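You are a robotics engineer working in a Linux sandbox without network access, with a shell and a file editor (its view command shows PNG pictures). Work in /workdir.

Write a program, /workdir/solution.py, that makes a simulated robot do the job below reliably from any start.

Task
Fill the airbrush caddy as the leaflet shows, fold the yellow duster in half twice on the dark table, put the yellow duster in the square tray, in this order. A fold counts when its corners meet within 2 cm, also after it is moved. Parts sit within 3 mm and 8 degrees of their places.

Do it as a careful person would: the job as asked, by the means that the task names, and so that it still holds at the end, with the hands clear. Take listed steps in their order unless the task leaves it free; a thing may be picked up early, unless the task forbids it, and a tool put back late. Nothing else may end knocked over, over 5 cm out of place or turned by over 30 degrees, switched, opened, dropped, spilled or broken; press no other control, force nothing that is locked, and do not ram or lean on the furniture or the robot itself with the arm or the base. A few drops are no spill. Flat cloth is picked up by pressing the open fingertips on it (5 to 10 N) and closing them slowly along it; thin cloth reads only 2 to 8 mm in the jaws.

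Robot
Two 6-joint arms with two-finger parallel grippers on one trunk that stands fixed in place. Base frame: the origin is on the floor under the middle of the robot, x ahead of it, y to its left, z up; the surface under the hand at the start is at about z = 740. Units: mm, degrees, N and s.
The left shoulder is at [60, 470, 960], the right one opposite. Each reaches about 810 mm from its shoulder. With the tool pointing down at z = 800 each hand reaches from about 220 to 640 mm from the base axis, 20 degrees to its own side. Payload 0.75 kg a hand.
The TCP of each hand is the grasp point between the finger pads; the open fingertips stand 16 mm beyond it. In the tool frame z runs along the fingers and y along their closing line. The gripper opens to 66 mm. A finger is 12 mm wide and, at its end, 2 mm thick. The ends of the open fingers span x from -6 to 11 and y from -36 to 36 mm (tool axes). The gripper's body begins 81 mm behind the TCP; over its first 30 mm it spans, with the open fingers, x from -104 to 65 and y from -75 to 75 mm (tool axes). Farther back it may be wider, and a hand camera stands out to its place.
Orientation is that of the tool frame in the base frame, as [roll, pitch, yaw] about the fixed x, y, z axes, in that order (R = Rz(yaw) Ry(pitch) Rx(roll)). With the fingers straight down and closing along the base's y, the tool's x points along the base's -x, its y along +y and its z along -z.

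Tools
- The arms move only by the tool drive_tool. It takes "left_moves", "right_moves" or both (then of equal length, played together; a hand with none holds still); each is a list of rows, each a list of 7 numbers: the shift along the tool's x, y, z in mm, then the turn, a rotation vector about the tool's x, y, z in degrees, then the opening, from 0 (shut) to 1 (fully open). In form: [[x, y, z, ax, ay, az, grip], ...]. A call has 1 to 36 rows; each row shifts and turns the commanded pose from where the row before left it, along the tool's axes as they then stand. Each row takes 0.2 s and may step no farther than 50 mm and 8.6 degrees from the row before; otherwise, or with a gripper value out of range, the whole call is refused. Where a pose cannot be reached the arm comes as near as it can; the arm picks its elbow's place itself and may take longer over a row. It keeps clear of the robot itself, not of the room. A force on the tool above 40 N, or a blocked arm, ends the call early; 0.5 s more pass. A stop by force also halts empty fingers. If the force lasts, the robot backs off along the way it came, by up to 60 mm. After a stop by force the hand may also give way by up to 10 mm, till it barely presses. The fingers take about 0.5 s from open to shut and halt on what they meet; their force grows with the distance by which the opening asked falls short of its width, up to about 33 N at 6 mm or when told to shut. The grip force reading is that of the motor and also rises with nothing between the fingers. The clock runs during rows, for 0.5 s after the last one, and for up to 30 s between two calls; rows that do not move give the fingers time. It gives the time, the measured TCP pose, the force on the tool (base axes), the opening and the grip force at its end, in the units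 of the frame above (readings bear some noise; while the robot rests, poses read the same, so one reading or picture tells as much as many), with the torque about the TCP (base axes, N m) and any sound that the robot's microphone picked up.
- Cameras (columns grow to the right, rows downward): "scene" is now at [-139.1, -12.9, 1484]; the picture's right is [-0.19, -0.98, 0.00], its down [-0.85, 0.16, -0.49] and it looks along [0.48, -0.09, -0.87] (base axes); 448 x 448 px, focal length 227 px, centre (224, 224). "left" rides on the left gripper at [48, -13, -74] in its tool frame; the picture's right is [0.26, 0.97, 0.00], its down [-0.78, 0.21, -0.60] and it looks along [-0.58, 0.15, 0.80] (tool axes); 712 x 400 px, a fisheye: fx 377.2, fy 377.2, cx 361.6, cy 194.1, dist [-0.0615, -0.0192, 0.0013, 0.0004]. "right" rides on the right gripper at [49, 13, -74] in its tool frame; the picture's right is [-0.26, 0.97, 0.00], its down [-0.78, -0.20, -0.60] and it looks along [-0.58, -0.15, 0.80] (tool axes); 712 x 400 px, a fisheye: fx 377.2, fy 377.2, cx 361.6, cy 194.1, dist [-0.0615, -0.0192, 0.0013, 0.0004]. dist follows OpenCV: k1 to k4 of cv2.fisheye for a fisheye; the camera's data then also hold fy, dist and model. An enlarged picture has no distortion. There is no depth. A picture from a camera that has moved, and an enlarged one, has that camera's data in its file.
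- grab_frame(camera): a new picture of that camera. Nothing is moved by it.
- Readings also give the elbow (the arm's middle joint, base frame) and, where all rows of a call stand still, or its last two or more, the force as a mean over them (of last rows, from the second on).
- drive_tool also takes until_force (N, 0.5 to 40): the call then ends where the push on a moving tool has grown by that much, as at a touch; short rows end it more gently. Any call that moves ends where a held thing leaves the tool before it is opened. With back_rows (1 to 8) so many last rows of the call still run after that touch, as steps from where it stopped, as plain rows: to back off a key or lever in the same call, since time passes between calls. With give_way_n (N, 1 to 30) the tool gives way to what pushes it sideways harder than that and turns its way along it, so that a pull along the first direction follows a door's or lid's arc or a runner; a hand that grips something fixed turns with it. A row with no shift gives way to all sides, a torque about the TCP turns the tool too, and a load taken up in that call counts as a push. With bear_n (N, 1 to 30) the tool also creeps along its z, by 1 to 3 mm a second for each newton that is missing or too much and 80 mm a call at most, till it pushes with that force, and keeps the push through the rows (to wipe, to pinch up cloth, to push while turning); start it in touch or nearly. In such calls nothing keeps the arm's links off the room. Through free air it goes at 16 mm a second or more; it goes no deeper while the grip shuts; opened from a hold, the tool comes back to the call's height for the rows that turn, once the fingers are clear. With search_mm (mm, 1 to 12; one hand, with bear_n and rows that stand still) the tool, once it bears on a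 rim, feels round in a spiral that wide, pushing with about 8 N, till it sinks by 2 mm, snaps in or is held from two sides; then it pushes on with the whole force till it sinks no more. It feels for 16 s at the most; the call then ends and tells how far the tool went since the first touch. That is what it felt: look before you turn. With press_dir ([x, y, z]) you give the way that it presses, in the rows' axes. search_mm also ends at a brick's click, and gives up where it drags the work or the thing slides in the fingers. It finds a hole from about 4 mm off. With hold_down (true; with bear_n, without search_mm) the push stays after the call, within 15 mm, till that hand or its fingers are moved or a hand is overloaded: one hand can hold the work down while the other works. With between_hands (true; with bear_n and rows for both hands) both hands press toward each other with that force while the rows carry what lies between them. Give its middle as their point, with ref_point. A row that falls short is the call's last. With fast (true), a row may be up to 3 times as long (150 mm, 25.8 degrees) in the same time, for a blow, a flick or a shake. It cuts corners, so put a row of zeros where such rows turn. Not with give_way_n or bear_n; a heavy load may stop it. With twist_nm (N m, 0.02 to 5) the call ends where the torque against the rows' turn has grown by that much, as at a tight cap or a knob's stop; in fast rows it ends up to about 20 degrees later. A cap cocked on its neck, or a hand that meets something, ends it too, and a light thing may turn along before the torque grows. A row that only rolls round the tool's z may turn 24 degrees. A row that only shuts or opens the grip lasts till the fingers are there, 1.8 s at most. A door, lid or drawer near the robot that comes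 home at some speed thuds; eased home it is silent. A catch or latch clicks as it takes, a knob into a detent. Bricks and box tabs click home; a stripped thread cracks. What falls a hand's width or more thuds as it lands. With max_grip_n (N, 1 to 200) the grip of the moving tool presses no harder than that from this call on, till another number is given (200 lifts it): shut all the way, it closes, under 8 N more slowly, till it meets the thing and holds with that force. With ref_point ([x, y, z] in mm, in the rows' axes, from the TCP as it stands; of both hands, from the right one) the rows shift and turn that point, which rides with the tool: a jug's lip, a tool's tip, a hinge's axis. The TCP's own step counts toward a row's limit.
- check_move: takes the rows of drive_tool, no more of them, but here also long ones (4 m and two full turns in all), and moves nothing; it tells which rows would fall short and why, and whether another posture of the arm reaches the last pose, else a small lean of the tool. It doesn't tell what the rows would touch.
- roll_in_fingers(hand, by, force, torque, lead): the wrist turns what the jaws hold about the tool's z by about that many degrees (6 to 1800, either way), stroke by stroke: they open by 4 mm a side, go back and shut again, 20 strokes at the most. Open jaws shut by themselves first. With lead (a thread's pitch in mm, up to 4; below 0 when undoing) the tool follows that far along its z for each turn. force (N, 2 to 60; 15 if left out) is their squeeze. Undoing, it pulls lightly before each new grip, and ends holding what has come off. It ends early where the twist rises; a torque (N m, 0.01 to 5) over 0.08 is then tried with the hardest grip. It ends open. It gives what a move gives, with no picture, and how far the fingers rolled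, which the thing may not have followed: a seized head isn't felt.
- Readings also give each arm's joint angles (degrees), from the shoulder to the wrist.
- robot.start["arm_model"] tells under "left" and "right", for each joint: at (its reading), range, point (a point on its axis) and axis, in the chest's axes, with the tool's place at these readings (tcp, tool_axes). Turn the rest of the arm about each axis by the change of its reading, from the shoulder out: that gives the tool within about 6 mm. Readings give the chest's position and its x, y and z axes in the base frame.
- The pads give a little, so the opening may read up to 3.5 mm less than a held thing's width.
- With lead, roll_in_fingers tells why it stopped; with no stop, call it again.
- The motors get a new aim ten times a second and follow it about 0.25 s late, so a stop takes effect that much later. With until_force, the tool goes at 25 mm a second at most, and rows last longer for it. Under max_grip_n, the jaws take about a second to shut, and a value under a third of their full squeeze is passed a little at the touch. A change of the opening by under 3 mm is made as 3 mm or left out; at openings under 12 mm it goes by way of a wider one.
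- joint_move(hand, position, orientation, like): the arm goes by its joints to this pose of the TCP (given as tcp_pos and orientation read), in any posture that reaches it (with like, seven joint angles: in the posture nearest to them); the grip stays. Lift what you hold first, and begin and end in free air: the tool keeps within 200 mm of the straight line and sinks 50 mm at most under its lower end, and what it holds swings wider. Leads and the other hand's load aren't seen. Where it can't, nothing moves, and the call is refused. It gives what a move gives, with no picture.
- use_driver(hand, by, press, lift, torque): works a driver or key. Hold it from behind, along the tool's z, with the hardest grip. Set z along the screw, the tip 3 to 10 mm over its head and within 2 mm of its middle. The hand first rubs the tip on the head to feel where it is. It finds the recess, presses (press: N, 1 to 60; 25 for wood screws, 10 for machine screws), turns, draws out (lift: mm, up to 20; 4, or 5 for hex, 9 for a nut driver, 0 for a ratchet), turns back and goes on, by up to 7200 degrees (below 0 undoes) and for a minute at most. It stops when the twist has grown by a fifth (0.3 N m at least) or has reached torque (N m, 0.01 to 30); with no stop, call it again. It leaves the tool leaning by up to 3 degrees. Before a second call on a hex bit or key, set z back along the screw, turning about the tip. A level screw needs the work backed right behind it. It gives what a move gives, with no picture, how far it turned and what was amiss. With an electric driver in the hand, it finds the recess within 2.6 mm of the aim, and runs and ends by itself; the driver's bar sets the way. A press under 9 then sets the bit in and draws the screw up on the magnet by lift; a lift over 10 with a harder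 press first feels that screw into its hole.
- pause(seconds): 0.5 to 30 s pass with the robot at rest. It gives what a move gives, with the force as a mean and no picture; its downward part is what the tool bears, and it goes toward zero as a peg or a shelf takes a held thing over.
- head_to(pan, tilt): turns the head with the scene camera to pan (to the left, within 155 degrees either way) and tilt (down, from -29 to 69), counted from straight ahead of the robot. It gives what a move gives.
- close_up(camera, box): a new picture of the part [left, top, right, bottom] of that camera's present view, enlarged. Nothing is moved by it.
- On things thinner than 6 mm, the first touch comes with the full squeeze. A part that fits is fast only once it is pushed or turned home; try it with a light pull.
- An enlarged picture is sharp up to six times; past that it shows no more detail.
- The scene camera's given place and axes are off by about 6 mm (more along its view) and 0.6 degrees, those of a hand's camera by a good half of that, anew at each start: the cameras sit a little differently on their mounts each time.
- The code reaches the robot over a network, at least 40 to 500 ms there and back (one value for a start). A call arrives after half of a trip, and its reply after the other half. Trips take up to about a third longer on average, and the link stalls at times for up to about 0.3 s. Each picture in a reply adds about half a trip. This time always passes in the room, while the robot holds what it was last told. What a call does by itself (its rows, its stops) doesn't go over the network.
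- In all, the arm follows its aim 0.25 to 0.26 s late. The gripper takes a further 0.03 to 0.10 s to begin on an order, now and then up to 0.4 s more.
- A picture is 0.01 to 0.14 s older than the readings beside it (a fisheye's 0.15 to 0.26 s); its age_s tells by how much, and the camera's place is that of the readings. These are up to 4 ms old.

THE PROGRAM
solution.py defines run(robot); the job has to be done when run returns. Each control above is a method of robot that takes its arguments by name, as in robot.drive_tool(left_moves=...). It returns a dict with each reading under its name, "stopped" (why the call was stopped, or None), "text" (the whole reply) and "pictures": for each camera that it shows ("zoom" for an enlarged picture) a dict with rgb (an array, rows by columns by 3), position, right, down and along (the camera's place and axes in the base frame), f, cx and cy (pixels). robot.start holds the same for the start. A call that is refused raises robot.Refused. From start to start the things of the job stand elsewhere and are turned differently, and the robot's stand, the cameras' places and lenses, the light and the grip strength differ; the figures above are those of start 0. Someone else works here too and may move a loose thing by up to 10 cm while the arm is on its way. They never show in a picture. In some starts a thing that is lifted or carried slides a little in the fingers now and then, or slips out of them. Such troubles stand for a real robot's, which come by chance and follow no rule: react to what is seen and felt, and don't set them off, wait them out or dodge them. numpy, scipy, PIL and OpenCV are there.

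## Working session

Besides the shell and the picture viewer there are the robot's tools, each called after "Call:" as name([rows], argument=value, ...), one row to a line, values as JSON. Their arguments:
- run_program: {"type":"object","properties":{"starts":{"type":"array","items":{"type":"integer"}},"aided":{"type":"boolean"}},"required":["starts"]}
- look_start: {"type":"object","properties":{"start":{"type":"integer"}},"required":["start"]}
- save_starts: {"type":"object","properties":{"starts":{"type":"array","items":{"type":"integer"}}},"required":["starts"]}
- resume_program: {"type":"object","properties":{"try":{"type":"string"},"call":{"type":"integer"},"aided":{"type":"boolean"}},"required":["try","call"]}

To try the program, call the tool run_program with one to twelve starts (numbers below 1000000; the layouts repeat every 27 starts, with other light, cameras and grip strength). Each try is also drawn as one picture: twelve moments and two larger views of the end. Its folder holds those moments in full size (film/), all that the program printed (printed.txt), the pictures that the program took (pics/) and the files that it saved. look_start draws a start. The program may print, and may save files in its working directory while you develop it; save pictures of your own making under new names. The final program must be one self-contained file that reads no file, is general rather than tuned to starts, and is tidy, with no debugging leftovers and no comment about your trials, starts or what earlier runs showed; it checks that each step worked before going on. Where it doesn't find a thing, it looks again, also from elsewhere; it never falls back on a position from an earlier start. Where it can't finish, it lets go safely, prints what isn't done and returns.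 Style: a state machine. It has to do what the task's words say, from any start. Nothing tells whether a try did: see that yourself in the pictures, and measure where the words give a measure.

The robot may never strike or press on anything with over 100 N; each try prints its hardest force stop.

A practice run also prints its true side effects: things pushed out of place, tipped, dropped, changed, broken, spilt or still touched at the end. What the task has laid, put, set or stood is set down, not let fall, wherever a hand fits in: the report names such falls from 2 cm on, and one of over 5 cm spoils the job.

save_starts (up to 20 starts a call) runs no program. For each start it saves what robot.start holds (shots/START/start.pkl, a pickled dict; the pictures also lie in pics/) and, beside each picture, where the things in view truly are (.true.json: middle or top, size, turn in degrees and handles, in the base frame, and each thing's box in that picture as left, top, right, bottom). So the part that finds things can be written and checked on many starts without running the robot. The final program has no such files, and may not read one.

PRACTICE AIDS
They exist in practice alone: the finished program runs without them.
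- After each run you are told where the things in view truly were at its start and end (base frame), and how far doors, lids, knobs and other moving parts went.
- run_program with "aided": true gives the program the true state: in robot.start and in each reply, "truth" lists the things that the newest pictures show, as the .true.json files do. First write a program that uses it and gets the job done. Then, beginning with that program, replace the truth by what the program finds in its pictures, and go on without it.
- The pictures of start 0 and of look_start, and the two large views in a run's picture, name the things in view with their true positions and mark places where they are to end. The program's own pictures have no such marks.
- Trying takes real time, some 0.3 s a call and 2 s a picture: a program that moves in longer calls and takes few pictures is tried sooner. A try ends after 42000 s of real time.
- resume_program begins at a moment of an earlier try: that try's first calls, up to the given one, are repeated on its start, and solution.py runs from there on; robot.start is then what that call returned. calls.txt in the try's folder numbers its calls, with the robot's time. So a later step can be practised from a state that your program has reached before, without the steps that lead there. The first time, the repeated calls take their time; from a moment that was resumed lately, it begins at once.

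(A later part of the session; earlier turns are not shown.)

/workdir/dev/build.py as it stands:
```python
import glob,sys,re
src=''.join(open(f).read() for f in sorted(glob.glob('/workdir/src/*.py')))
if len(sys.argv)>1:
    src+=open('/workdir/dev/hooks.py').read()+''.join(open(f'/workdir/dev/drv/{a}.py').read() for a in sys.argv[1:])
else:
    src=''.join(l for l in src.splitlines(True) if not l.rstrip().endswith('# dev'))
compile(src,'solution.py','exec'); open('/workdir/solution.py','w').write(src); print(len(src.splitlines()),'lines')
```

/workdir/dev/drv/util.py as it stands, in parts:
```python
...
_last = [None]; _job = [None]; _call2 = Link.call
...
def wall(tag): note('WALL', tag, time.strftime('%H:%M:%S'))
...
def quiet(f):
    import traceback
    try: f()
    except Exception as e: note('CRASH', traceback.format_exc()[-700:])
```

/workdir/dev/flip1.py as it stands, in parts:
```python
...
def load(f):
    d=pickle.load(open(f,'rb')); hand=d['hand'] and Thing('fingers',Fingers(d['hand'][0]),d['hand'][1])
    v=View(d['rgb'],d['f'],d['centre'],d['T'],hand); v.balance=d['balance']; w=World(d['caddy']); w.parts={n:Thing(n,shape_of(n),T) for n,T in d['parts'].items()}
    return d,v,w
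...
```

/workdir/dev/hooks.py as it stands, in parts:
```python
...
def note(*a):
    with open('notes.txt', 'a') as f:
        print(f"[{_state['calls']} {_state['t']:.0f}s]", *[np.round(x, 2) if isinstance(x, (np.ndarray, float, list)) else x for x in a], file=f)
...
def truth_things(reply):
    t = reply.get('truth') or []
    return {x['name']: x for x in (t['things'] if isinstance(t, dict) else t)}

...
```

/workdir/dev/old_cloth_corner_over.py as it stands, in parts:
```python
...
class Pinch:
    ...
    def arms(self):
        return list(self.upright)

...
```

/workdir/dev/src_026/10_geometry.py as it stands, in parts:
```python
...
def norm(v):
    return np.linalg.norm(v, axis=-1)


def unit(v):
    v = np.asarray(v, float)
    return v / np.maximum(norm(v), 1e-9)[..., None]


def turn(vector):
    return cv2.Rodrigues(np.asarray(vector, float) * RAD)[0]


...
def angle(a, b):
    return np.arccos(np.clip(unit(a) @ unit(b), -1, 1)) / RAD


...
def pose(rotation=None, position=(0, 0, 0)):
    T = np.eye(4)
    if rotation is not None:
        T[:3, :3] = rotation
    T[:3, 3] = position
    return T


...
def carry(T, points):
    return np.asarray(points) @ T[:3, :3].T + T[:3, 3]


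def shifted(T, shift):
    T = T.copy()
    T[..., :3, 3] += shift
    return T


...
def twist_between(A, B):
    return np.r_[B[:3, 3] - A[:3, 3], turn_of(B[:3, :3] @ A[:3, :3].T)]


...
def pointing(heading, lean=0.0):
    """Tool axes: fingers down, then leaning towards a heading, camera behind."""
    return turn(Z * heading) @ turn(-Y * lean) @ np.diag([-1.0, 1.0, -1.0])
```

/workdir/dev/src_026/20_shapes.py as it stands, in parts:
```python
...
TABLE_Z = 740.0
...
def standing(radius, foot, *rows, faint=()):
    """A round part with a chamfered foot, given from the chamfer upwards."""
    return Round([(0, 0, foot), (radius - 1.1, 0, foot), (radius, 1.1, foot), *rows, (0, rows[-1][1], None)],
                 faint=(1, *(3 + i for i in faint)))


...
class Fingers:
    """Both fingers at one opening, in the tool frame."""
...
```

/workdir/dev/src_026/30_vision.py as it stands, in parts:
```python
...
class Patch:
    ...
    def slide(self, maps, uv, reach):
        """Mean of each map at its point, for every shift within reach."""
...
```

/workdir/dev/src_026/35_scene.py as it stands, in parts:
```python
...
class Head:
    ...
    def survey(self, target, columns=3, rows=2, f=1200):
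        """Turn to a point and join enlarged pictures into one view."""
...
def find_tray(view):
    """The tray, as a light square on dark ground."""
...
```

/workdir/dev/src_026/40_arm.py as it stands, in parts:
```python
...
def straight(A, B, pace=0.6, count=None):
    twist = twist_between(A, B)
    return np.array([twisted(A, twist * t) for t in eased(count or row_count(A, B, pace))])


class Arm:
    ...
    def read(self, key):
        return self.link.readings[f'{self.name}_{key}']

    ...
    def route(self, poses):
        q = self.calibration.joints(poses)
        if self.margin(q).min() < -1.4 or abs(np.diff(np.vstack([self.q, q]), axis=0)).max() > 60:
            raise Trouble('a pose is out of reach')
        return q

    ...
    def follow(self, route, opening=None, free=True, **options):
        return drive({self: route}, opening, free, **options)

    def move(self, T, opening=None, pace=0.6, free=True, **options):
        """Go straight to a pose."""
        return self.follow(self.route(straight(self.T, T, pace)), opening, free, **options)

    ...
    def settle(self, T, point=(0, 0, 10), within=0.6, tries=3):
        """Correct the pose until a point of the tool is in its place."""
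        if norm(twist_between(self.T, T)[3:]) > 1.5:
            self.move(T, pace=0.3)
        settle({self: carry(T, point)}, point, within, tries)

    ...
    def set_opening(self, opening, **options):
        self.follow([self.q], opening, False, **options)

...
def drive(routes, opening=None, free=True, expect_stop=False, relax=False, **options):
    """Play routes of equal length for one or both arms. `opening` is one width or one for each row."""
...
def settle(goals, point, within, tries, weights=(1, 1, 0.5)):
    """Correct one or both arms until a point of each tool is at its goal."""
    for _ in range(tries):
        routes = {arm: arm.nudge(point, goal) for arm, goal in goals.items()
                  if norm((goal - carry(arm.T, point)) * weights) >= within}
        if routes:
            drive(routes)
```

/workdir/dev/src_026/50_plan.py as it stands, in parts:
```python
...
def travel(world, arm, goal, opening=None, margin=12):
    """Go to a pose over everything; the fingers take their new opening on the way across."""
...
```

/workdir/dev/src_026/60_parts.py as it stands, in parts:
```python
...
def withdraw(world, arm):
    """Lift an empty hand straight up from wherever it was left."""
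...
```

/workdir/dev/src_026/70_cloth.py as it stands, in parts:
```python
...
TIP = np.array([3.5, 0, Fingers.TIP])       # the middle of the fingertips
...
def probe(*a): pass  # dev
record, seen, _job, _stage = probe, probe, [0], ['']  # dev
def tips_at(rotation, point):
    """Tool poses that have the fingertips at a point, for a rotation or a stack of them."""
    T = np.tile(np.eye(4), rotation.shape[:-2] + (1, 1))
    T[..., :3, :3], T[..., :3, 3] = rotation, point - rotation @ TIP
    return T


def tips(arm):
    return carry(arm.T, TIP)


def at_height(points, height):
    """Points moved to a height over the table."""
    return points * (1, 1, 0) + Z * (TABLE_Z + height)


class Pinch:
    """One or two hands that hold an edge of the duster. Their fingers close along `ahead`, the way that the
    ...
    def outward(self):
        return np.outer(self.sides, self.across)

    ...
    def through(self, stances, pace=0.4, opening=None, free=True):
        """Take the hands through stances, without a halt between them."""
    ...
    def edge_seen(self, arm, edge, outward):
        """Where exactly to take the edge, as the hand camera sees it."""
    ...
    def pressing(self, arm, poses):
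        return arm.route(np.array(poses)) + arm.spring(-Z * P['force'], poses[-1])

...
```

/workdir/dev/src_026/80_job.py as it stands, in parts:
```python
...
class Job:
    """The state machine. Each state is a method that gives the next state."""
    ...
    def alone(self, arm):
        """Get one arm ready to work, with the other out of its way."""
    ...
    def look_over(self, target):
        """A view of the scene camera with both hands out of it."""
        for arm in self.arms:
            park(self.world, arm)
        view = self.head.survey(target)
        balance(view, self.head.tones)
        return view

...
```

View /workdir/start0/pics/000_scene.png

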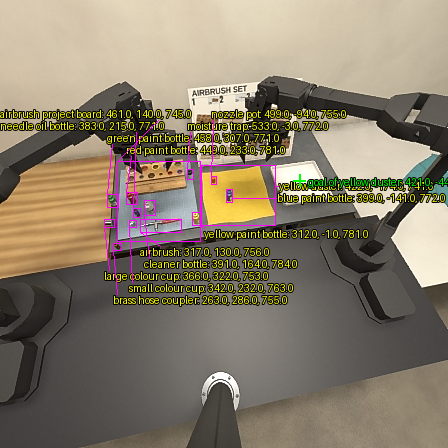

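```bash
cd /workdir; sed -n '/^def posture_cost/,/^def calibrate(/p' src/50_plan.py | head -150; sed -n '/^def calibrate(/,$p' src/50_plan.py | head -70; grep -h "closed" runs/026_start1381/notes.txt runs/026_start1463/notes.txt | cut -c1-200; grep -h WALL runs/026_start1381/notes.txt;  grep -h "STATE" runs/026_start1381/notes.txt | tr '\n' ' '
```

```text
def posture_cost(arm, poses):
    """How awkward tool poses are for the arm; infinite where it can't take them."""
    q = arm.calibration.joints(poses)
    margin = arm.margin(q)
    cost = (np.maximum(1 - margin / (20, 6, 10, 40, 14, 14), 0) ** 2).sum(-1) * 3
    cost += (q[..., 3] / 110) ** 2 + (q[..., 5] / 170) ** 2 + (np.maximum(48 - q[..., 2], 0) / 16) ** 2
    return np.where(margin.min(-1) > 0, cost, np.inf)


def best_tools(world, arm, part, holds, wanted, needs_view):
    """For each wanted hold of a part at its pose: the least cost and the tool pose that has it."""
    poses = part.T @ holds.spins[:, None] @ holds.T[None]
    lean = np.arccos(np.clip(-poses[..., 2, 2], -1, 1)) / RAD
    camera_dip = -np.arcsin(np.clip(poses[..., 2, 0], -1, 1)) / RAD
    askew = np.arcsin(np.clip(abs(poses[..., 2, 1]), 0, 1)) / RAD
    cost = (lean / 40) ** 2 + (askew / 8) ** 2 + needs_view * np.minimum(np.maximum(camera_dip - 12, 0) / 8, 3) ** 2
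    cost[(lean > 72) | (askew > 40) | ~wanted] = np.inf
    open_ = np.isfinite(cost)
    cost[open_] += posture_cost(arm, poses[open_]) + 0.3 * posture_cost(arm, shifted(poses[open_], Z * 85))
    for width in set(holds.width):
        open_ = np.isfinite(cost) & (holds.width == width)
        if open_.any():
            gap = world.clearance(poses[open_], hand_cloud(arm, width + PLAY), part.name, 10)
            cost[open_] += np.where(gap > 2.5, np.maximum(10 - gap, 0) ** 2 / 8, np.inf)
    best, columns = cost.argmin(0), np.arange(len(holds.T))
    return cost[best, columns], poses[best, columns]


class Move:
    """One arm takes a part with one hold from where it is to a goal."""

    def __init__(self, cost, arm, part, width, pick, goal, place, final):
        self.cost, self.arm, self.part, self.width = cost, arm, part, width
        self.pick, self.goal, self.place, self.final = pick, goal, place, final


class Planner:
    """Chooses the next move for a part: into its place, or to a spot from where that is easier."""
    DETOUR = 7.0

    def __init__(self, world, arms):
        self.world, self.arms, self.holds = world, arms, {}
        self.random = np.random.default_rng(0)

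    def rests(self, part, spot, as_it_lies=False):
        """Poses in which a part may rest at a spot, each with the poses to let go at and their costs."""
        if as_it_lies:
            attitudes = [turn(Z * heading) @ part.T[:3, :3] for heading in range(0, 360, 30)]
            rests = [pose(rotation, spot - rotation @ part.shape.middle) for rotation in attitudes]
            sunk = spot[2] - carry(rests[0], part.shape.surface(3)[0])[:, 2].min()
            rests = [shifted(T, Z * sunk) for T in rests]
            return [(T, [(T, 0)]) for T in rests if self.world.has_room(part.at(T))]
        if part.shape is AIRBRUSH:
            flat = [pose(turn(Z * heading), spot + Z * BARREL.radius) for heading in range(30, 390, 30)]
            return [(T, [(self.rolled(T, roll), roll / 25) for roll in (0, 25, 50, 68)]) for T in flat if self.world.has_room(part.at(T))]
        return [(pose(position=spot), [(pose(position=spot), 0)])]

    @staticmethod
    def rolled(T, roll):
        """The airbrush with its valve raised; let go so, it rolls back by itself."""
        trigger = 16 * np.sin(roll * RAD) + 4 * np.cos(roll * RAD)
        return shifted(T, Z * max(trigger - BARREL.radius, 0)) @ pose(turn(X * roll))

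    def goal(self, part):
        return shifted(self.world.place(part.name), Z * OVER_GROOVE * (part.shape is AIRBRUSH))

    def next_move(self, part, failures):
        world, goal = self.world, self.goal(part)
        if part.name not in self.holds:
            self.holds[part.name] = Holds(part.shape)
        holds = self.holds[part.name]
        every = np.ones(len(holds.T), bool)
        hold_cost = holds.cost + self.random.uniform(0, 1.5 * failures, len(holds.T))
        picks = {arm: best_tools(world, arm, part, holds, every, True) for arm in self.arms}
        places = {arm: best_tools(world, arm, part.at(goal), holds, every, True) for arm in self.arms}

        def cheapest(arm, target, placing, extra, final):
            total = picks[arm][0] + placing[0] + hold_cost + extra + (arm is not self.arms[0])
            k = total.argmin()
            return Move(total[k], arm, part, holds.width[k], picks[arm][1][k], target, placing[1][k], final)

        def onward(arm, rest):
            """What the move after this one costs: into the caddy, or a roll of the airbrush onto its other side."""
            placing = places[arm][0]
            if part.shape is AIRBRUSH and rest[2, 2] < 0:
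                over = self.rolled(pose(turn(Z * bearing(rest[:3, 0])), rest[:3, 3]), 68)
                placing = best_tools(world, arm, part.at(over), holds, every, False)[0] + self.DETOUR
            return (best_tools(world, arm, part.at(rest), holds, np.isfinite(placing), True)[0] + placing + holds.cost).min()

        best = min((cheapest(arm, goal, places[arm], 0, True) for arm in self.arms), key=lambda move: move.cost)
        floor = self.DETOUR + min(cost.min() for cost, _ in picks.values()) + min(cost.min() for cost, _ in places.values())
        lying = part.T[2, 2] < (-0.9 if part.shape is AIRBRUSH else 0.3)
        for as_it_lies, (spot, spot_cost) in itertools.product((False, True)[:1 + lying], world.free_spots(part.name)):
            for rest, releases in self.rests(part, spot, as_it_lies):
                if floor + spot_cost + 1.5 + 12 * as_it_lies > best.cost:
                    continue
                ahead = self.DETOUR + spot_cost + min(onward(arm, rest) for arm in self.arms)
                for arm, (release, extra) in itertools.product(self.arms, releases):
                    placing = best_tools(world, arm, part.at(release), holds, picks[arm][0] + ahead + extra < best.cost, False)
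                    best = min(best, cheapest(arm, release, placing, ahead + extra, False), key=lambda move: move.cost)
        if not np.isfinite(best.cost):
            raise Trouble(f'no way to take the {part.name}')
        return best

    def rid(self, arm, may_place):
        """A move that puts what the arm already holds into its place, or else down at a free spot."""
        held, tool = arm.held, arm.T
        hold = Holds(held.shape, (inverse(held.T), arm.opening + 1))
        options = [(self.goal(held), 0, True)] * may_place
        for as_it_lies, (spot, spot_cost) in itertools.product((False, True), self.world.free_spots(held.name)):
            options += [(release, self.DETOUR + spot_cost + extra + 15 * as_it_lies, False)
                        for _, releases in self.rests(held.at(tool @ held.T), spot, as_it_lies) for release, extra in releases]
        best = Move(np.inf, *[None] * 7)
        for goal, extra, final in options:
            if extra < best.cost:
                (cost,), (place,) = best_tools(self.world, arm, held.at(goal), hold, np.ones(1, bool), final)
                best = min(best, Move(cost + extra, arm, held, hold.width[0], None, goal, place, final), key=lambda move: move.cost)
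        if not np.isfinite(best.cost):
            raise Trouble(f'no place to put the {held.name} down')
        return best


def raised(T, height):
    return shifted(T, Z * np.maximum(height - T[..., 2, 3], 0)[..., None])


def travel_route(world, arm, goal, opening, margin=12):
    """Up, across and down to a pose, as low as there is room for the hand and its load."""
    start, calibration, cloud = arm.T, arm.calibration, load_cloud(arm, opening)
    heights = np.arange(min(start[2, 3], goal[2, 3]), 1150, 15)
    for height, pull in sorted(itertools.product(heights, (0, 60, 130)), key=lambda way: way[0] + 0.7 * way[1]):
        a, b = raised(start, height), raised(goal, height)
        qa, qb = calibration.joints(a), calibration.joints(b)
        if min(arm.margin(qa).min(), arm.margin(qb).min()) < -1.4:
            continue
        count = max(row_count(a, b, 0.9), int(abs(qb - qa).max() / 5.5) + 2, pull // 10)

        def across(share):
            poses = raised(calibration.tool(qa + (qb - qa) * share[:, None]), height)
            homeward = unit((arm.chain.shoulder - poses[:, :3, 3]) * (1, 1, 0))
            return shifted(poses, homeward * pull * np.sin(np.pi * share)[:, None])

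        fine = across(np.linspace(0, 1, 3 * count))
        if arm.margin(calibration.joints(fine)).min() > -1.4 and world.clearance(fine, cloud).min() > margin:
            up = straight(start, a, 0.45) if a[2, 3] > start[2, 3] + 0.5 else fine[:0]
            down = straight(b, goal) if b[2, 3] > goal[2, 3] + 0.5 else fine[:0]
            return arm.route(np.concatenate([up, across(eased(count)), down])), len(up)
    raise Trouble('no free way for the hand')


[24 83s] closed 15.7 17.0 28.6
[47 136s] closed 12.2 14.0 28.9
[67 176s] closed 22.4 24.0 29.0
[87 215s] closed 22.8 24.0 29.2
[109 260s] closed 22.4 24.0 28.9
[164 386s] closed [-3.95 -0.64 -1.04  2.3  -3.7   4.7   2.4  12.6 ] [-2.61  2.6  -0.53  2.1   3.1   7.7   2.4  14.4 ]
[224 512s] closed [-7.59 -2.09 -1.81 -1.    0.2   6.3   7.3  14.  ] [-4.85  0.81 -0.89  0.    1.1   9.8   0.    7.6 ]
[274 619s] closed [-7.8  -3.75 -1.43  1.3  -4.5   7.9   3.1  28.7 ] [-3.79  2.81 -1.31 -0.6   1.   10.3   2.8  14.  ]
[23 66s] closed 19.5 21.0 32.5
[47 105s] closed 15.9 17.0 33.1
[102 198s] closed [-3.06 -1.97 -0.69  4.7  -4.4   4.6   2.3  21.6 ] [-4.43  2.14 -0.04 -2.1  -0.7   8.3   2.5  16.9 ]
[165 300s] closed [-4.51 -2.29  0.12  2.   -3.9   6.    1.7  33.  ] [-4.03  1.88  0.34  2.9   3.5   5.8   1.8  27.4 ]
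[205 354s] closed [-7.74 -5.79  0.38  0.6  -2.2   6.6   1.8  32.8 ] [-3.47  1.82 -0.25  2.7   2.2   6.2   1.7  32.7 ]
[243 408s] closed [-9.09 -5.9  -0.62  0.1   0.    7.6   3.   32.9 ] [-1.8   1.33  0.6  -0.5  -0.4   7.8   2.6  21.1 ]
[283 463s] closed [-7.77 -2.96 -0.95  1.9  -4.5  12.    2.   12.2 ] [-3.11 -0.89 -0.4  -4.4  -1.8  16.1   7.7  26.  ]
[0 0s] WALL start 03:07:13
[131 295s] WALL flat 03:27:51
[213 481s] WALL half 03:46:59
[240 539s] WALL half 03:51:34
[263 589s] WALL half 03:55:36
[323 693s] WALL quarter 04:09:33
[324 693s] WALL end 04:09:39
[0 0s] STATE survey [9 6s] STATE fill [34 104s] STATE recheck [34 104s] STATE fill [61 162s] STATE recheck [61 162s] STATE fill [81 201s] STATE recheck [81 201s] STATE fill [100 241s] STATE recheck [100 241s] STATE fill [123 288s] STATE recheck [123 288s] STATE fill [123 288s] STATE <lambda> [123 288s] STATE see_duster [132 295s] STATE fold_once [203 464s] STATE see_duster [214 481s] STATE fold_again [227 514s] STATE free_duster [231 526s] STATE see_duster [241 539s] STATE fold_again [250 565s] STATE free_duster [254 576s] STATE see_duster [264 589s] STATE fold_again [314 681s] STATE see_duster [324 693s] STATE <lambda> [324 693s] STATE finish 
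```

```bash
cd /workdir; sed -n '/^class Colours/,/^class View/p' src/30_vision.py; sed -n '/^def tones/,/^$/p' src/30_vision.py; sed -n '/^def balance/,/^$/p' src/*.py; sed -n '/^class Fingers/,/^class Fingertips/p' src/20_shapes.py; sed -n '/^def hand_points/,/^$/p' src/20_shapes.py;  sed -n '/^def pointing/,/^$/p' src/*.py
```

```text
class Colours(dict):
    """For each material, how likely each pixel of a picture shows it."""

    def __init__(self, image):
        super().__init__()
        self.image, self.backdrop = image, sum(density(image, name) for name in BACKDROPS) + 8

    @property
    def yellowness(self):
        """1 on yellow cloth in any light, 0 on wood and on grey."""
        return np.clip((self.image[..., 2] - 0.35) / 0.4, 0, 1) * (abs(self.image[..., 1] - 0.22) < 0.17)

    def __missing__(self, material):
        if material in ('chrome', 'mirror'):
            self[material] = 30 / (self.backdrop + 22)
        elif material.endswith(' label'):
            self[material] = np.maximum(self[material.split()[0]], self['white'])
        else:
            own = density(self.image, material)
            self[material] = own / (self.backdrop + own * (material not in BACKDROPS))
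        return self[material]


def sample(image, uv):
    grid = (uv.reshape(-1, uv.shape[-2] if uv.ndim > 1 else 1, 2) - 0.5).astype(np.float32)
    values = cv2.remap(image, grid, None, cv2.INTER_LINEAR, borderMode=cv2.BORDER_REPLICATE)
    return values.reshape(uv.shape[:-1] + image.shape[2:])


class View:
def tones(rgb):
    """Lightness and two colour differences, all on a log scale."""
    r, g, b = cv2.split(np.log(rgb.astype(np.float32) + 20))
    return cv2.merge([(r + g + b) / 3, r - g, g - b])

def balance(view, reference):
    """Set a view's reference tones; its exposure is the one that best explains the backdrops."""
    pixels = view.sharp[::12, ::12].reshape(-1, 3) / View.EDGE_WEIGHTS - reference
    exposures = np.arange(-0.6, 0.61, 0.05, dtype=np.float32)[:, None] * np.float32(X)
    fitness = [np.log(Colours(pixels - exposure).backdrop).mean() - exposure[0] ** 2 for exposure in exposures]
    view.balance = reference + exposures[np.argmax(fitness)]

class Fingers:
    """Both fingers at one opening, in the tool frame."""
    TIP = 16.0
    DEPTHS = np.array([0, 58, 64, 76, 85, 97.0])
    BACK = np.array([-1, -21.5, -27, -31, -22, -22.0])
    FRONT = np.array([8.5, 20.7, 29, 32, 22, 22.0])
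    middle, reach = -Z * 33, 85

    def __init__(self, opening):
        self.half = opening / 2 + 0.5

    def section(self, depth):
        """Spans in x and in |y| at a depth behind the fingertips."""
        return (np.interp(depth, self.DEPTHS, self.BACK), np.interp(depth, self.DEPTHS, self.FRONT),
                self.half + 0.09 * depth, self.half + np.minimum(2.9 + 0.41 * depth, 27))

    def distance(self, points):
        x, y, depth = points[..., 0], abs(points[..., 1]), self.TIP - points[..., 2]
        back, front, inner, outer = self.section(np.clip(depth, 0, None))
        return np.max([back - x, x - front, inner - y, y - outer, -depth], 0)

    def points(self):
        out = []
        for depth in (0, 5, 10, 16, 23, 30, 38, 46, 55, 64, 76, 88):
            back, front, inner, outer = self.section(depth)
            for x in np.linspace(back, front, 2 + depth // 20):
                out += [(x, side * y, self.TIP - depth) for side in (1, -1) for y in (inner, outer)]
        return np.array(out)


class Fingertips:
def hand_points(side):
    """Points on the rail, the hand camera, the mount opposite it and the wrist."""
    rail = [(x, y, -81) for x in (-22, -7, 7, 22) for y in np.linspace(-76, 76, 11)]
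    plate = [(x, y, -107) for x in (-36, 36) for y in np.linspace(-76, 76, 11)]
    camera = [(x, y - 15 * side, z) for x, z in ((42, -83), (48, -74), (57, -70), (63, -78), (68, -87))
              for y in (-10, 0, 10)]
    mount = [(x, y, z) for x, z in ((-37, -86), (-60, -112), (-74, -106), (-87, -100), (-100, -94), (-114, -118))
             for y in (-21, -7, 7, 21)]
    wrist = [(x, y, z) for x in (-30, 30) for y in (-30, 0, 30) for z in (-135, -170, -205)]
    return np.array(rail + plate + camera + mount + wrist, float)

def pointing(heading, lean=0.0):
    """Tool axes: fingers down, then leaning towards a heading, camera behind."""
    return turn(Z * heading) @ turn(-Y * lean) @ np.diag([-1.0, 1.0, -1.0])
```

```bash
cd /workdir; ls shots | wc -l; python - <<'E'
import json,glob,numpy as np,os
done=set()
for d in sorted(glob.glob('shots/*'),key=lambda s:int(s.split('/')[1])):
    n=int(d.split('/')[1])
    if n%27 in done: continue
    fs=glob.glob(d+'/**/*scene*.true.json',recursive=True)
    t=json.load(open(fs[0])); t=t['things'] if isinstance(t,dict) else t
    T={x['name']:x for x in t}; done.add(n%27)
    c=np.array(T['yellow duster']['own_corners'])
    P=[np.array(x.get('middle') or x.get('top')) for k,x in T.items() if any(w in k for w in('bottle','cup','pot','trap','coupler')) or k=='airbrush']
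    P=np.array(P)[:,:2]
    on=[(p-c[3,:2]).round().tolist() for p in P if c[:,0].min()-20<p[0]<c[:,0].max()+20 and c[:,1].min()-20<p[1]<c[:,1].max()+10]
    print(n%27,c[3,:2],'dist R',int(np.linalg.norm(P-c[3,:2],axis=1).min()),'L',int(np.linalg.norm(P-c[2,:2],axis=1).min()),len(on),on)
E
sed -n '/^def calibrate/,/^def [a-bd-z]/p' src/*.py | head -70; sed -n '/^def travel(/,/^$/p' src/50_plan.py
```

```text
27
def calibrate(world, arm):
    """Learn how the hand truly lies from views of the caddy and of the fingertips."""
    target = carry(world.caddy.T, (10, 0, Caddy.TOP))
    frame = carry(world.caddy.T, list(itertools.product((-150, 110), (-150, 150), (15,))))
    views, fingertips = 0, False
    for turned, lean in ((0, 10), (50, 10), (-155, -25), (-40, 20), (20, 0), (0, 25)):
        hover(world, arm, target, 250, turned, lean)
        fingertips = fingertips or arm.find_fingertips()
        view = arm.look(frame)
        if arm.observe(view, world.caddy, world.others()) is not None:
            views, reference = views + 1, board_tones(view, world)
            arm.tones = arm.tones if reference is None else reference
        note('calibrate', arm.name, views, fingertips, arm.tones, arm.calibration.state[:6])  # dev
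        if views >= 3 and fingertips:
            break
    if not views:
        raise Trouble(f'the {arm.name} hand does not see the caddy')
    arm.calibrated = True


def calibrate_over_duster(world, arm):
    """Extend what is known of the arm to its postures over the duster."""
    for turned, lean in ((0, 0), (-50 * arm.side, 15)):
        hover(world, arm, world.duster.middle, 260, turned, lean)
        arm.observe(arm.look(world.duster.corners), world.duster.landmark(), world.others())
    arm.knows_duster = True


def weighed(world, view, guess, shift, tilt):
def travel(world, arm, goal, opening=None, margin=12):
    """Go to a pose over everything; the fingers take their new opening on the way across."""
    now = arm.grip * arm.WIDEST
    opening = now if opening is None else opening
    route, rising = travel_route(world, arm, goal, opening, margin)
    if not arm.aim_known:
        if rising:
            arm.follow(route[:rising], free=False)
        arm.jump(route[rising - 1] if rising else arm.q)
        route, rising = route[rising:], 0
    arm.follow(route, np.where(np.arange(len(route)) < rising, now, opening))
Traceback (most recent call last):
  File "<stdin>", line 11, in <module>
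IndexError: too many indices for array: array is 1-dimensional, but 2 were indexed
```

```bash
cd /workdir; python - <<'E'
import json,glob,numpy as np,os
done=set()
for d in sorted(glob.glob('shots/*'),key=lambda s:int(s.split('/')[1])):
    n=int(d.split('/')[1])
    if n%27 in done: continue
    fs=glob.glob(d+'/**/*scene*.true.json',recursive=True)
    t=json.load(open(fs[0])); t=t['things'] if isinstance(t,dict) else t
    T={x['name']:x for x in t}; done.add(n%27)
    if n==0: print(T['yellow duster'], list(T), T['airbrush'])
    c=np.array(T['yellow duster']['own_corners'])
    P=[np.array(next(v for kk,v in x.items() if kk in('middle','top','pos','position','centre','center'))) for k,x in T.items() if any(w in k for w in('bottle','cup','pot','trap','coupler')) or k=='airbrush']
    P=np.array(P)[:,:2]
    on=[(p-c[3,:2]).round().astype(int).tolist() for p in P if c[:,0].min()-20<p[0]<c[:,0].max()+20 and c[:,1].min()-20<p[1]<c[:,1].max()+10]
    print(n%27,c[3,:2],'dist R',int(np.linalg.norm(P-c[3,:2],axis=1).min()),'L',int(np.linalg.norm(P-c[2,:2],axis=1).min()),len(on),on)
E
```

```text
{'name': 'yellow duster', 'centre': [422.0, -174.0, 741.0], 'corners': [[296.0, -43.0, 741.0], [292.0, -303.0, 741.0], [555.0, -310.0, 741.0], [559.0, -50.0, 741.0]], 'top_z': 742.0, 'own_corners': [[555.0, -310.0, 741.0], [559.0, -50.0, 741.0], [296.0, -43.0, 741.0], [292.0, -303.0, 741.0]], 'lies_open': 1.0, 'box': [201, 165, 275, 225]} ['airbrush', 'red paint bottle', 'yellow paint bottle', 'blue paint bottle', 'green paint bottle', 'cleaner bottle', 'large colour cup', 'small colour cup', 'moisture trap', 'brass hose coupler', 'nozzle pot', 'needle oil bottle', 'yellow duster', 'dark table', 'square tray', 'airbrush project board'] {'name': 'airbrush', 'centre': [317.0, 130.0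, 756.0], 'size': [150.0, 38.0, 13.0], 'yaw': -90.0, 'tilt': 0, 'foot_top_z': [750.0, 763.0], 'box': [140, 219, 181, 232]}
0 [ 292. -303.] dist R 194 L 44 2 [[107, 162], [207, 209]]
1 [ 342. -253.] dist R 249 L 49 3 [[134, 219], [77, 237], [87, 266]]
2 [ 342. -203.] dist R 219 L 37 3 [[129, 212], [85, 202], [41, 262]]
3 [ 342. -303.] dist R 252 L 8 3 [[162, 196], [0, 254], [102, 231]]
4 [ 292. -203.] dist R 216 L 36 3 [[206, 216], [113, 211], [64, 207]]
5 [ 392. -153.] dist R 194 L 53 2 [[116, 215], [127, 147]]
6 [ 292. -153.] dist R 170 L 39 3 [[253, 230], [102, 210], [129, 111]]
7 [ 342. -203.] dist R 243 L 46 2 [[45, 239], [243, 157]]
8 [ 392. -103.] dist R 237 L 62 2 [[59, 230], [179, 218]]
9 [ 342. -153.] dist R 208 L 62 3 [[115, 174], [236, 201], [47, 216]]
10 [ 392. -253.] dist R 239 L 60 2 [[62, 243], [96, 219]]
11 [ 392. -153.] dist R 282 L 38 1 [[161, 232]]
12 [ 292. -153.] dist R 247 L 58 2 [[182, 168], [193, 220]]
13 [ 342. -153.] dist R 238 L 63 3 [[138, 207], [210, 194], [60, 231]]
14 [ 292. -153.] dist R 216 L 34 3 [[167, 137], [218, 175], [213, 217]]
15 [ 342. -303.] dist R 254 L 63 3 [[188, 231], [100, 234], [139, 224]]
16 [ 348. -274.] dist R 216 L 28 2 [[91, 234], [110, 187]]
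17 [ 392. -103.] dist R 237 L 21 3 [[139, 193], [259, 224], [-16, 270]]
18 [ 292. -103.] dist R 238 L 50 2 [[188, 147], [232, 240]]
19 [ 392. -253.] dist R 262 L 50 2 [[192, 183], [124, 231]]
20 [ 292. -153.] dist R 206 L 29 3 [[161, 130], [151, 212], [223, 263]]
21 [ 292. -253.] dist R 263 L 41 1 [[213, 155]]
22 [ 292. -253.] dist R 232 L 44 4 [[148, 192], [96, 212], [222, 219], [49, 258]]
23 [ 292. -253.] dist R 249 L 72 2 [[73, 239], [208, 255]]
24 [ 292. -253.] dist R 176 L 131 3 [[145, 216], [84, 155], [224, 223]]
25 [ 342. -203.] dist R 228 L 62 2 [[130, 188], [187, 223]]
26 [ 404. -225.] dist R 291 L 84 1 [[169, 237]]
```

```bash
cd /workdir/dev; cat > drv/x1.py <<'E'
def approach(pinch, points):
    edges = points - pinch.outward * pinch.inset
    footing = pinch.footing(edges)
    for arm, T in zip(pinch.arms, shifted(footing, pinch.outward * 14 - footing[:, :3, 2] * 40)):
        if norm(arm.T[:3, 3] - T[:3, 3]) > 70 or angle(arm.T[:3, 1], T[:3, 1]) > 25: travel(pinch.world, arm, T, arm.WIDEST)
        else: arm.move(T, arm.WIDEST)
    edges = np.array([pinch.edge_seen(*each) for each in zip(pinch.arms, edges, pinch.outward)])
    return edges
def follow_path(pinch, edges, path, step=2.5, dz=0, rot=None):
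    path = np.array(path, float); d = np.r_[0, np.cumsum(np.maximum(np.maximum(norm(np.diff(path[:, :2], axis=0)) / step, abs(np.diff(path[:, 2])) / 3), abs(np.diff(path[:, 3])) / 5))]
    s = np.linspace(0, d[-1], int(d[-1]) + 2)[1:]; rows = np.array([np.interp(s, d, c) for c in path.T]).T
    routes = {arm: arm.route(np.array([pinch.standing(pose(turn(pinch.across * (t - pinch.tilt))) @ R, at_height(e - pinch.ahead * u, h + z), w) for u, h, t, w in rows]))
              for arm, e, z, R in zip(pinch.arms, edges, np.broadcast_to(dz, len(edges)), rot)}
    drive(routes, rows[:, 3], False)
    for arm, e, z in zip(pinch.arms, edges, np.broadcast_to(dz, len(edges))):
        note('  path', path[-1], 'got', where(pinch, arm, e) - (0, z), arm.opening, arm.read('wrist_force'))
def where(pinch, arm, e):
    side = np.sign(arm.T[:3, 1] @ pinch.ahead); w = arm.opening
    sole = carry(arm.T, [(x, side * (w / 2 + y), Fingers.TIP) for x in (-2, 9) for y in (0, 2)])
    return np.array([(e - carry(arm.T, TIP + Y * side * w / 2)) @ pinch.ahead, sole[:, 2].min() - TABLE_Z])
def report(job, pinch, tag):
    arm = pinch.arms[0]; probe(tag, [arm]); t = truth_things(_last[0]).get('yellow duster')
    if t:
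        c = np.array(t['own_corners']) + job.offset; d = c - tips(arm); k = norm(d).argmin()
        note('RES', tag, 'open', arm.opening, 'corner ahead/out/z', np.array([d[k] @ pinch.ahead, d[k] @ pinch.outward[0], d[k][2]]), 'z', c[k][2] - 740, 'top', t['top_z'] - 740)
def trial(job, name, arm, side, ahead, point, inset, spec, mid, below=0):
    tilt, w, lift, rest = spec
    pinch = Pinch(job.world, {arm: side}, ahead, (0,), 1); pinch.inset, pinch.opening, pinch.tilt, pinch.gap = inset, w, tilt, 5
    _stage[0] = name; note('TRIAL', name, str(spec), mid)
    edges = approach(pinch, point[None])
    over = shifted(pinch.footing(edges), Z * 7)
    pinch.through([shifted(over, Z)], 0.3, w); arm.settle(over[0], TIP, tries=0); pinch.settle((over @ np.r_[TIP, 1])[:, :3], 1.2)
    rot = [arm.T]; dz = 0
    if not below:
        T = pinch.standing(arm.T, at_height(edges[0] + ahead * 5, 0), w)
        arm.follow(np.vstack([arm.route(straight(arm.T, T, count=3)), pinch.pressing(arm, [T])]), free=False, max_grip_n=200)
        got = where(pinch, arm, edges[0]); note('  touch', got, arm.read('wrist_force')); dz = got[1]
        start = [(got[0], 0, tilt, w)]
    else:
        start = [(-5, 7, tilt, w), (-5, -below, tilt, w)]
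    path = start + [(u, h, tilt, w) for u, h in lift]; end = [(u, h, tilt + t, ww) for u, h, t, ww in rest]
    if mid:
        follow_path(pinch, edges, path, dz=dz, rot=rot); report(job, pinch, 'top'); path = path[-1:]
    follow_path(pinch, edges, path + end, dz=dz, rot=rot)
    pinch.through([shifted(pinch.poses, Z * 22)], 0.15, 0, False); report(job, pinch, 'held')
    u = end[-1][0]; t = end[-1][2]
    follow_path(pinch, edges, [(u, 22, t, 0), (12, 6, tilt, 0), (10, 6, tilt, 30), (10, 25, tilt, 60)], 4, dz=dz, rot=rot)
def deck(job):
    for arm, ys in ((job.arms[1], (-290, -170)), (job.arms[0], (-40, 100))):
        for y in ys:
            for tilt, w, z in ((0, 0, 745), (12, 0, 745), (25, 0, 745), (15, 50, 730), (40, 0, 745)):
                T = tips_at(turn(-Y * tilt) @ pointing(-90 * arm.side * -1 + 180), np.array([370., y, z])); tw = twist_between(arm.aim, T)
                rows = [[*(tw[:3] @ arm.aim[:3, :3]), *(tw[3:] @ arm.aim[:3, :3]), w / 66]] + [[*(-5 * X @ T[:3, :3]), 0, 0, 0, w / 66]] * 35
                try: text = job.link.robot.check_move(**{f'{arm.name}_moves': rows})['text']
                except Exception as e: text = str(e)
                note('DECK', arm.name, y, tilt, w, z, text[:420].replace('\n', ' | '))
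def lifts(k):
    tilt = (0, 8, 16)[k % 3]; p = (1.5, 4)[k // 3 % 2]
    lift = [[(p, 0), (p + 1, 4), (p + 3, 8), (p + 6, 11), (p + 10, 12)], [(p, 0), (p + 13, 13)], [(p, 0), (p + 2, 6), (p + 6, 13), (p + 13, 18)]][k // 6 % 3]
    u, h = lift[-1]
    return tilt, 40, lift, [(u + 3, h - 3, 0, 40), (u + 5, 1.5, 0, 40), (u + 5, 2.5, 0, 0), (u + 5, 2.6, 0, -5)]
def run(robot):
    wall('start'); n = int(os.getcwd().split('start')[-1]); job = _job[0] = Job(robot); job.survey(); world = job.world; arm = job.arms[1]
    d = world.duster; t = truth_things(_last[0]); job.offset = (d.corners.mean(0) - np.mean(t['yellow duster']['own_corners'], 0)) * (1, 1, 0); note('offset', job.offset, str(t.get('dark table')))
    world.tray = find_tray(job.look_over(d.middle - Y * 100))
    job.alone(arm); wall('calibrated')
    def corners():
        t = truth_things(_last[0]).get('yellow duster'); return np.array(t['own_corners']) + job.offset if t else last[0]
    last = [corners()]
    def go(name, which, inset, spec, mid, below=0, along=0):
        c = last[0] = corners(); near, right = unit((c[3] - c[0]) * (1, 1, 0)), unit((c[3] - c[2]) * (1, 1, 0))
        ahead, side, point = dict(a=(near, 1, c[3] - right * along), b=(right, 1, c[0]), c=(right, -1, c[3]))[which]
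        try: trial(job, name, arm, side, ahead, point, inset, spec, mid, below)
        except Trouble as e: note('TROUBLE', name, e); arm.set_opening(50); withdraw(world, arm)
    k = n // 27 * 5 + n
    def all_trials():
        go('t1', 'a', 13, lifts(k % 18), 0)
        go('t2', 'b', 13, lifts((k + 7) % 18), 1)
        go('t3', 'a', 13, lifts((k + 11) % 18), 1)
        go('t4', 'c', 13, lifts((k + 4) % 18), 0)
        if world.table_edge > 280:
            edge = world.table_edge - 5
            for _ in range(2):
                c = corners(); want = edge - (10, 14, 18)[k % 3] - c[3, 0]
                if abs(want) < 3: break
                Pinch(world, {arm: 1}, -X, (0,), 1).slide(c[3] + (28, 45, 0), X * (want - 3 * (want < 0))); probe('slid', [arm]); note('overhang', edge - corners()[3, 0], corners()[3])
            for j, tilt in enumerate(((0, 20), (10, 30))[k // 3 % 2]):
                lift = [(-1, -14), (3, -5), (8, 3), (16, 4)]
                go(f's{j}', 'a', 13, (tilt, 50, lift, [(18, 3, 0, 50), (18, 3, 0, 0), (18, 3.1, 0, -5)]), j == k % 2, 14)
        else: deck(job)
    quiet(all_trials); wall('end')
E
cd ..; python dev/build.py util c11 v x1
```

```text
2986 lines
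```

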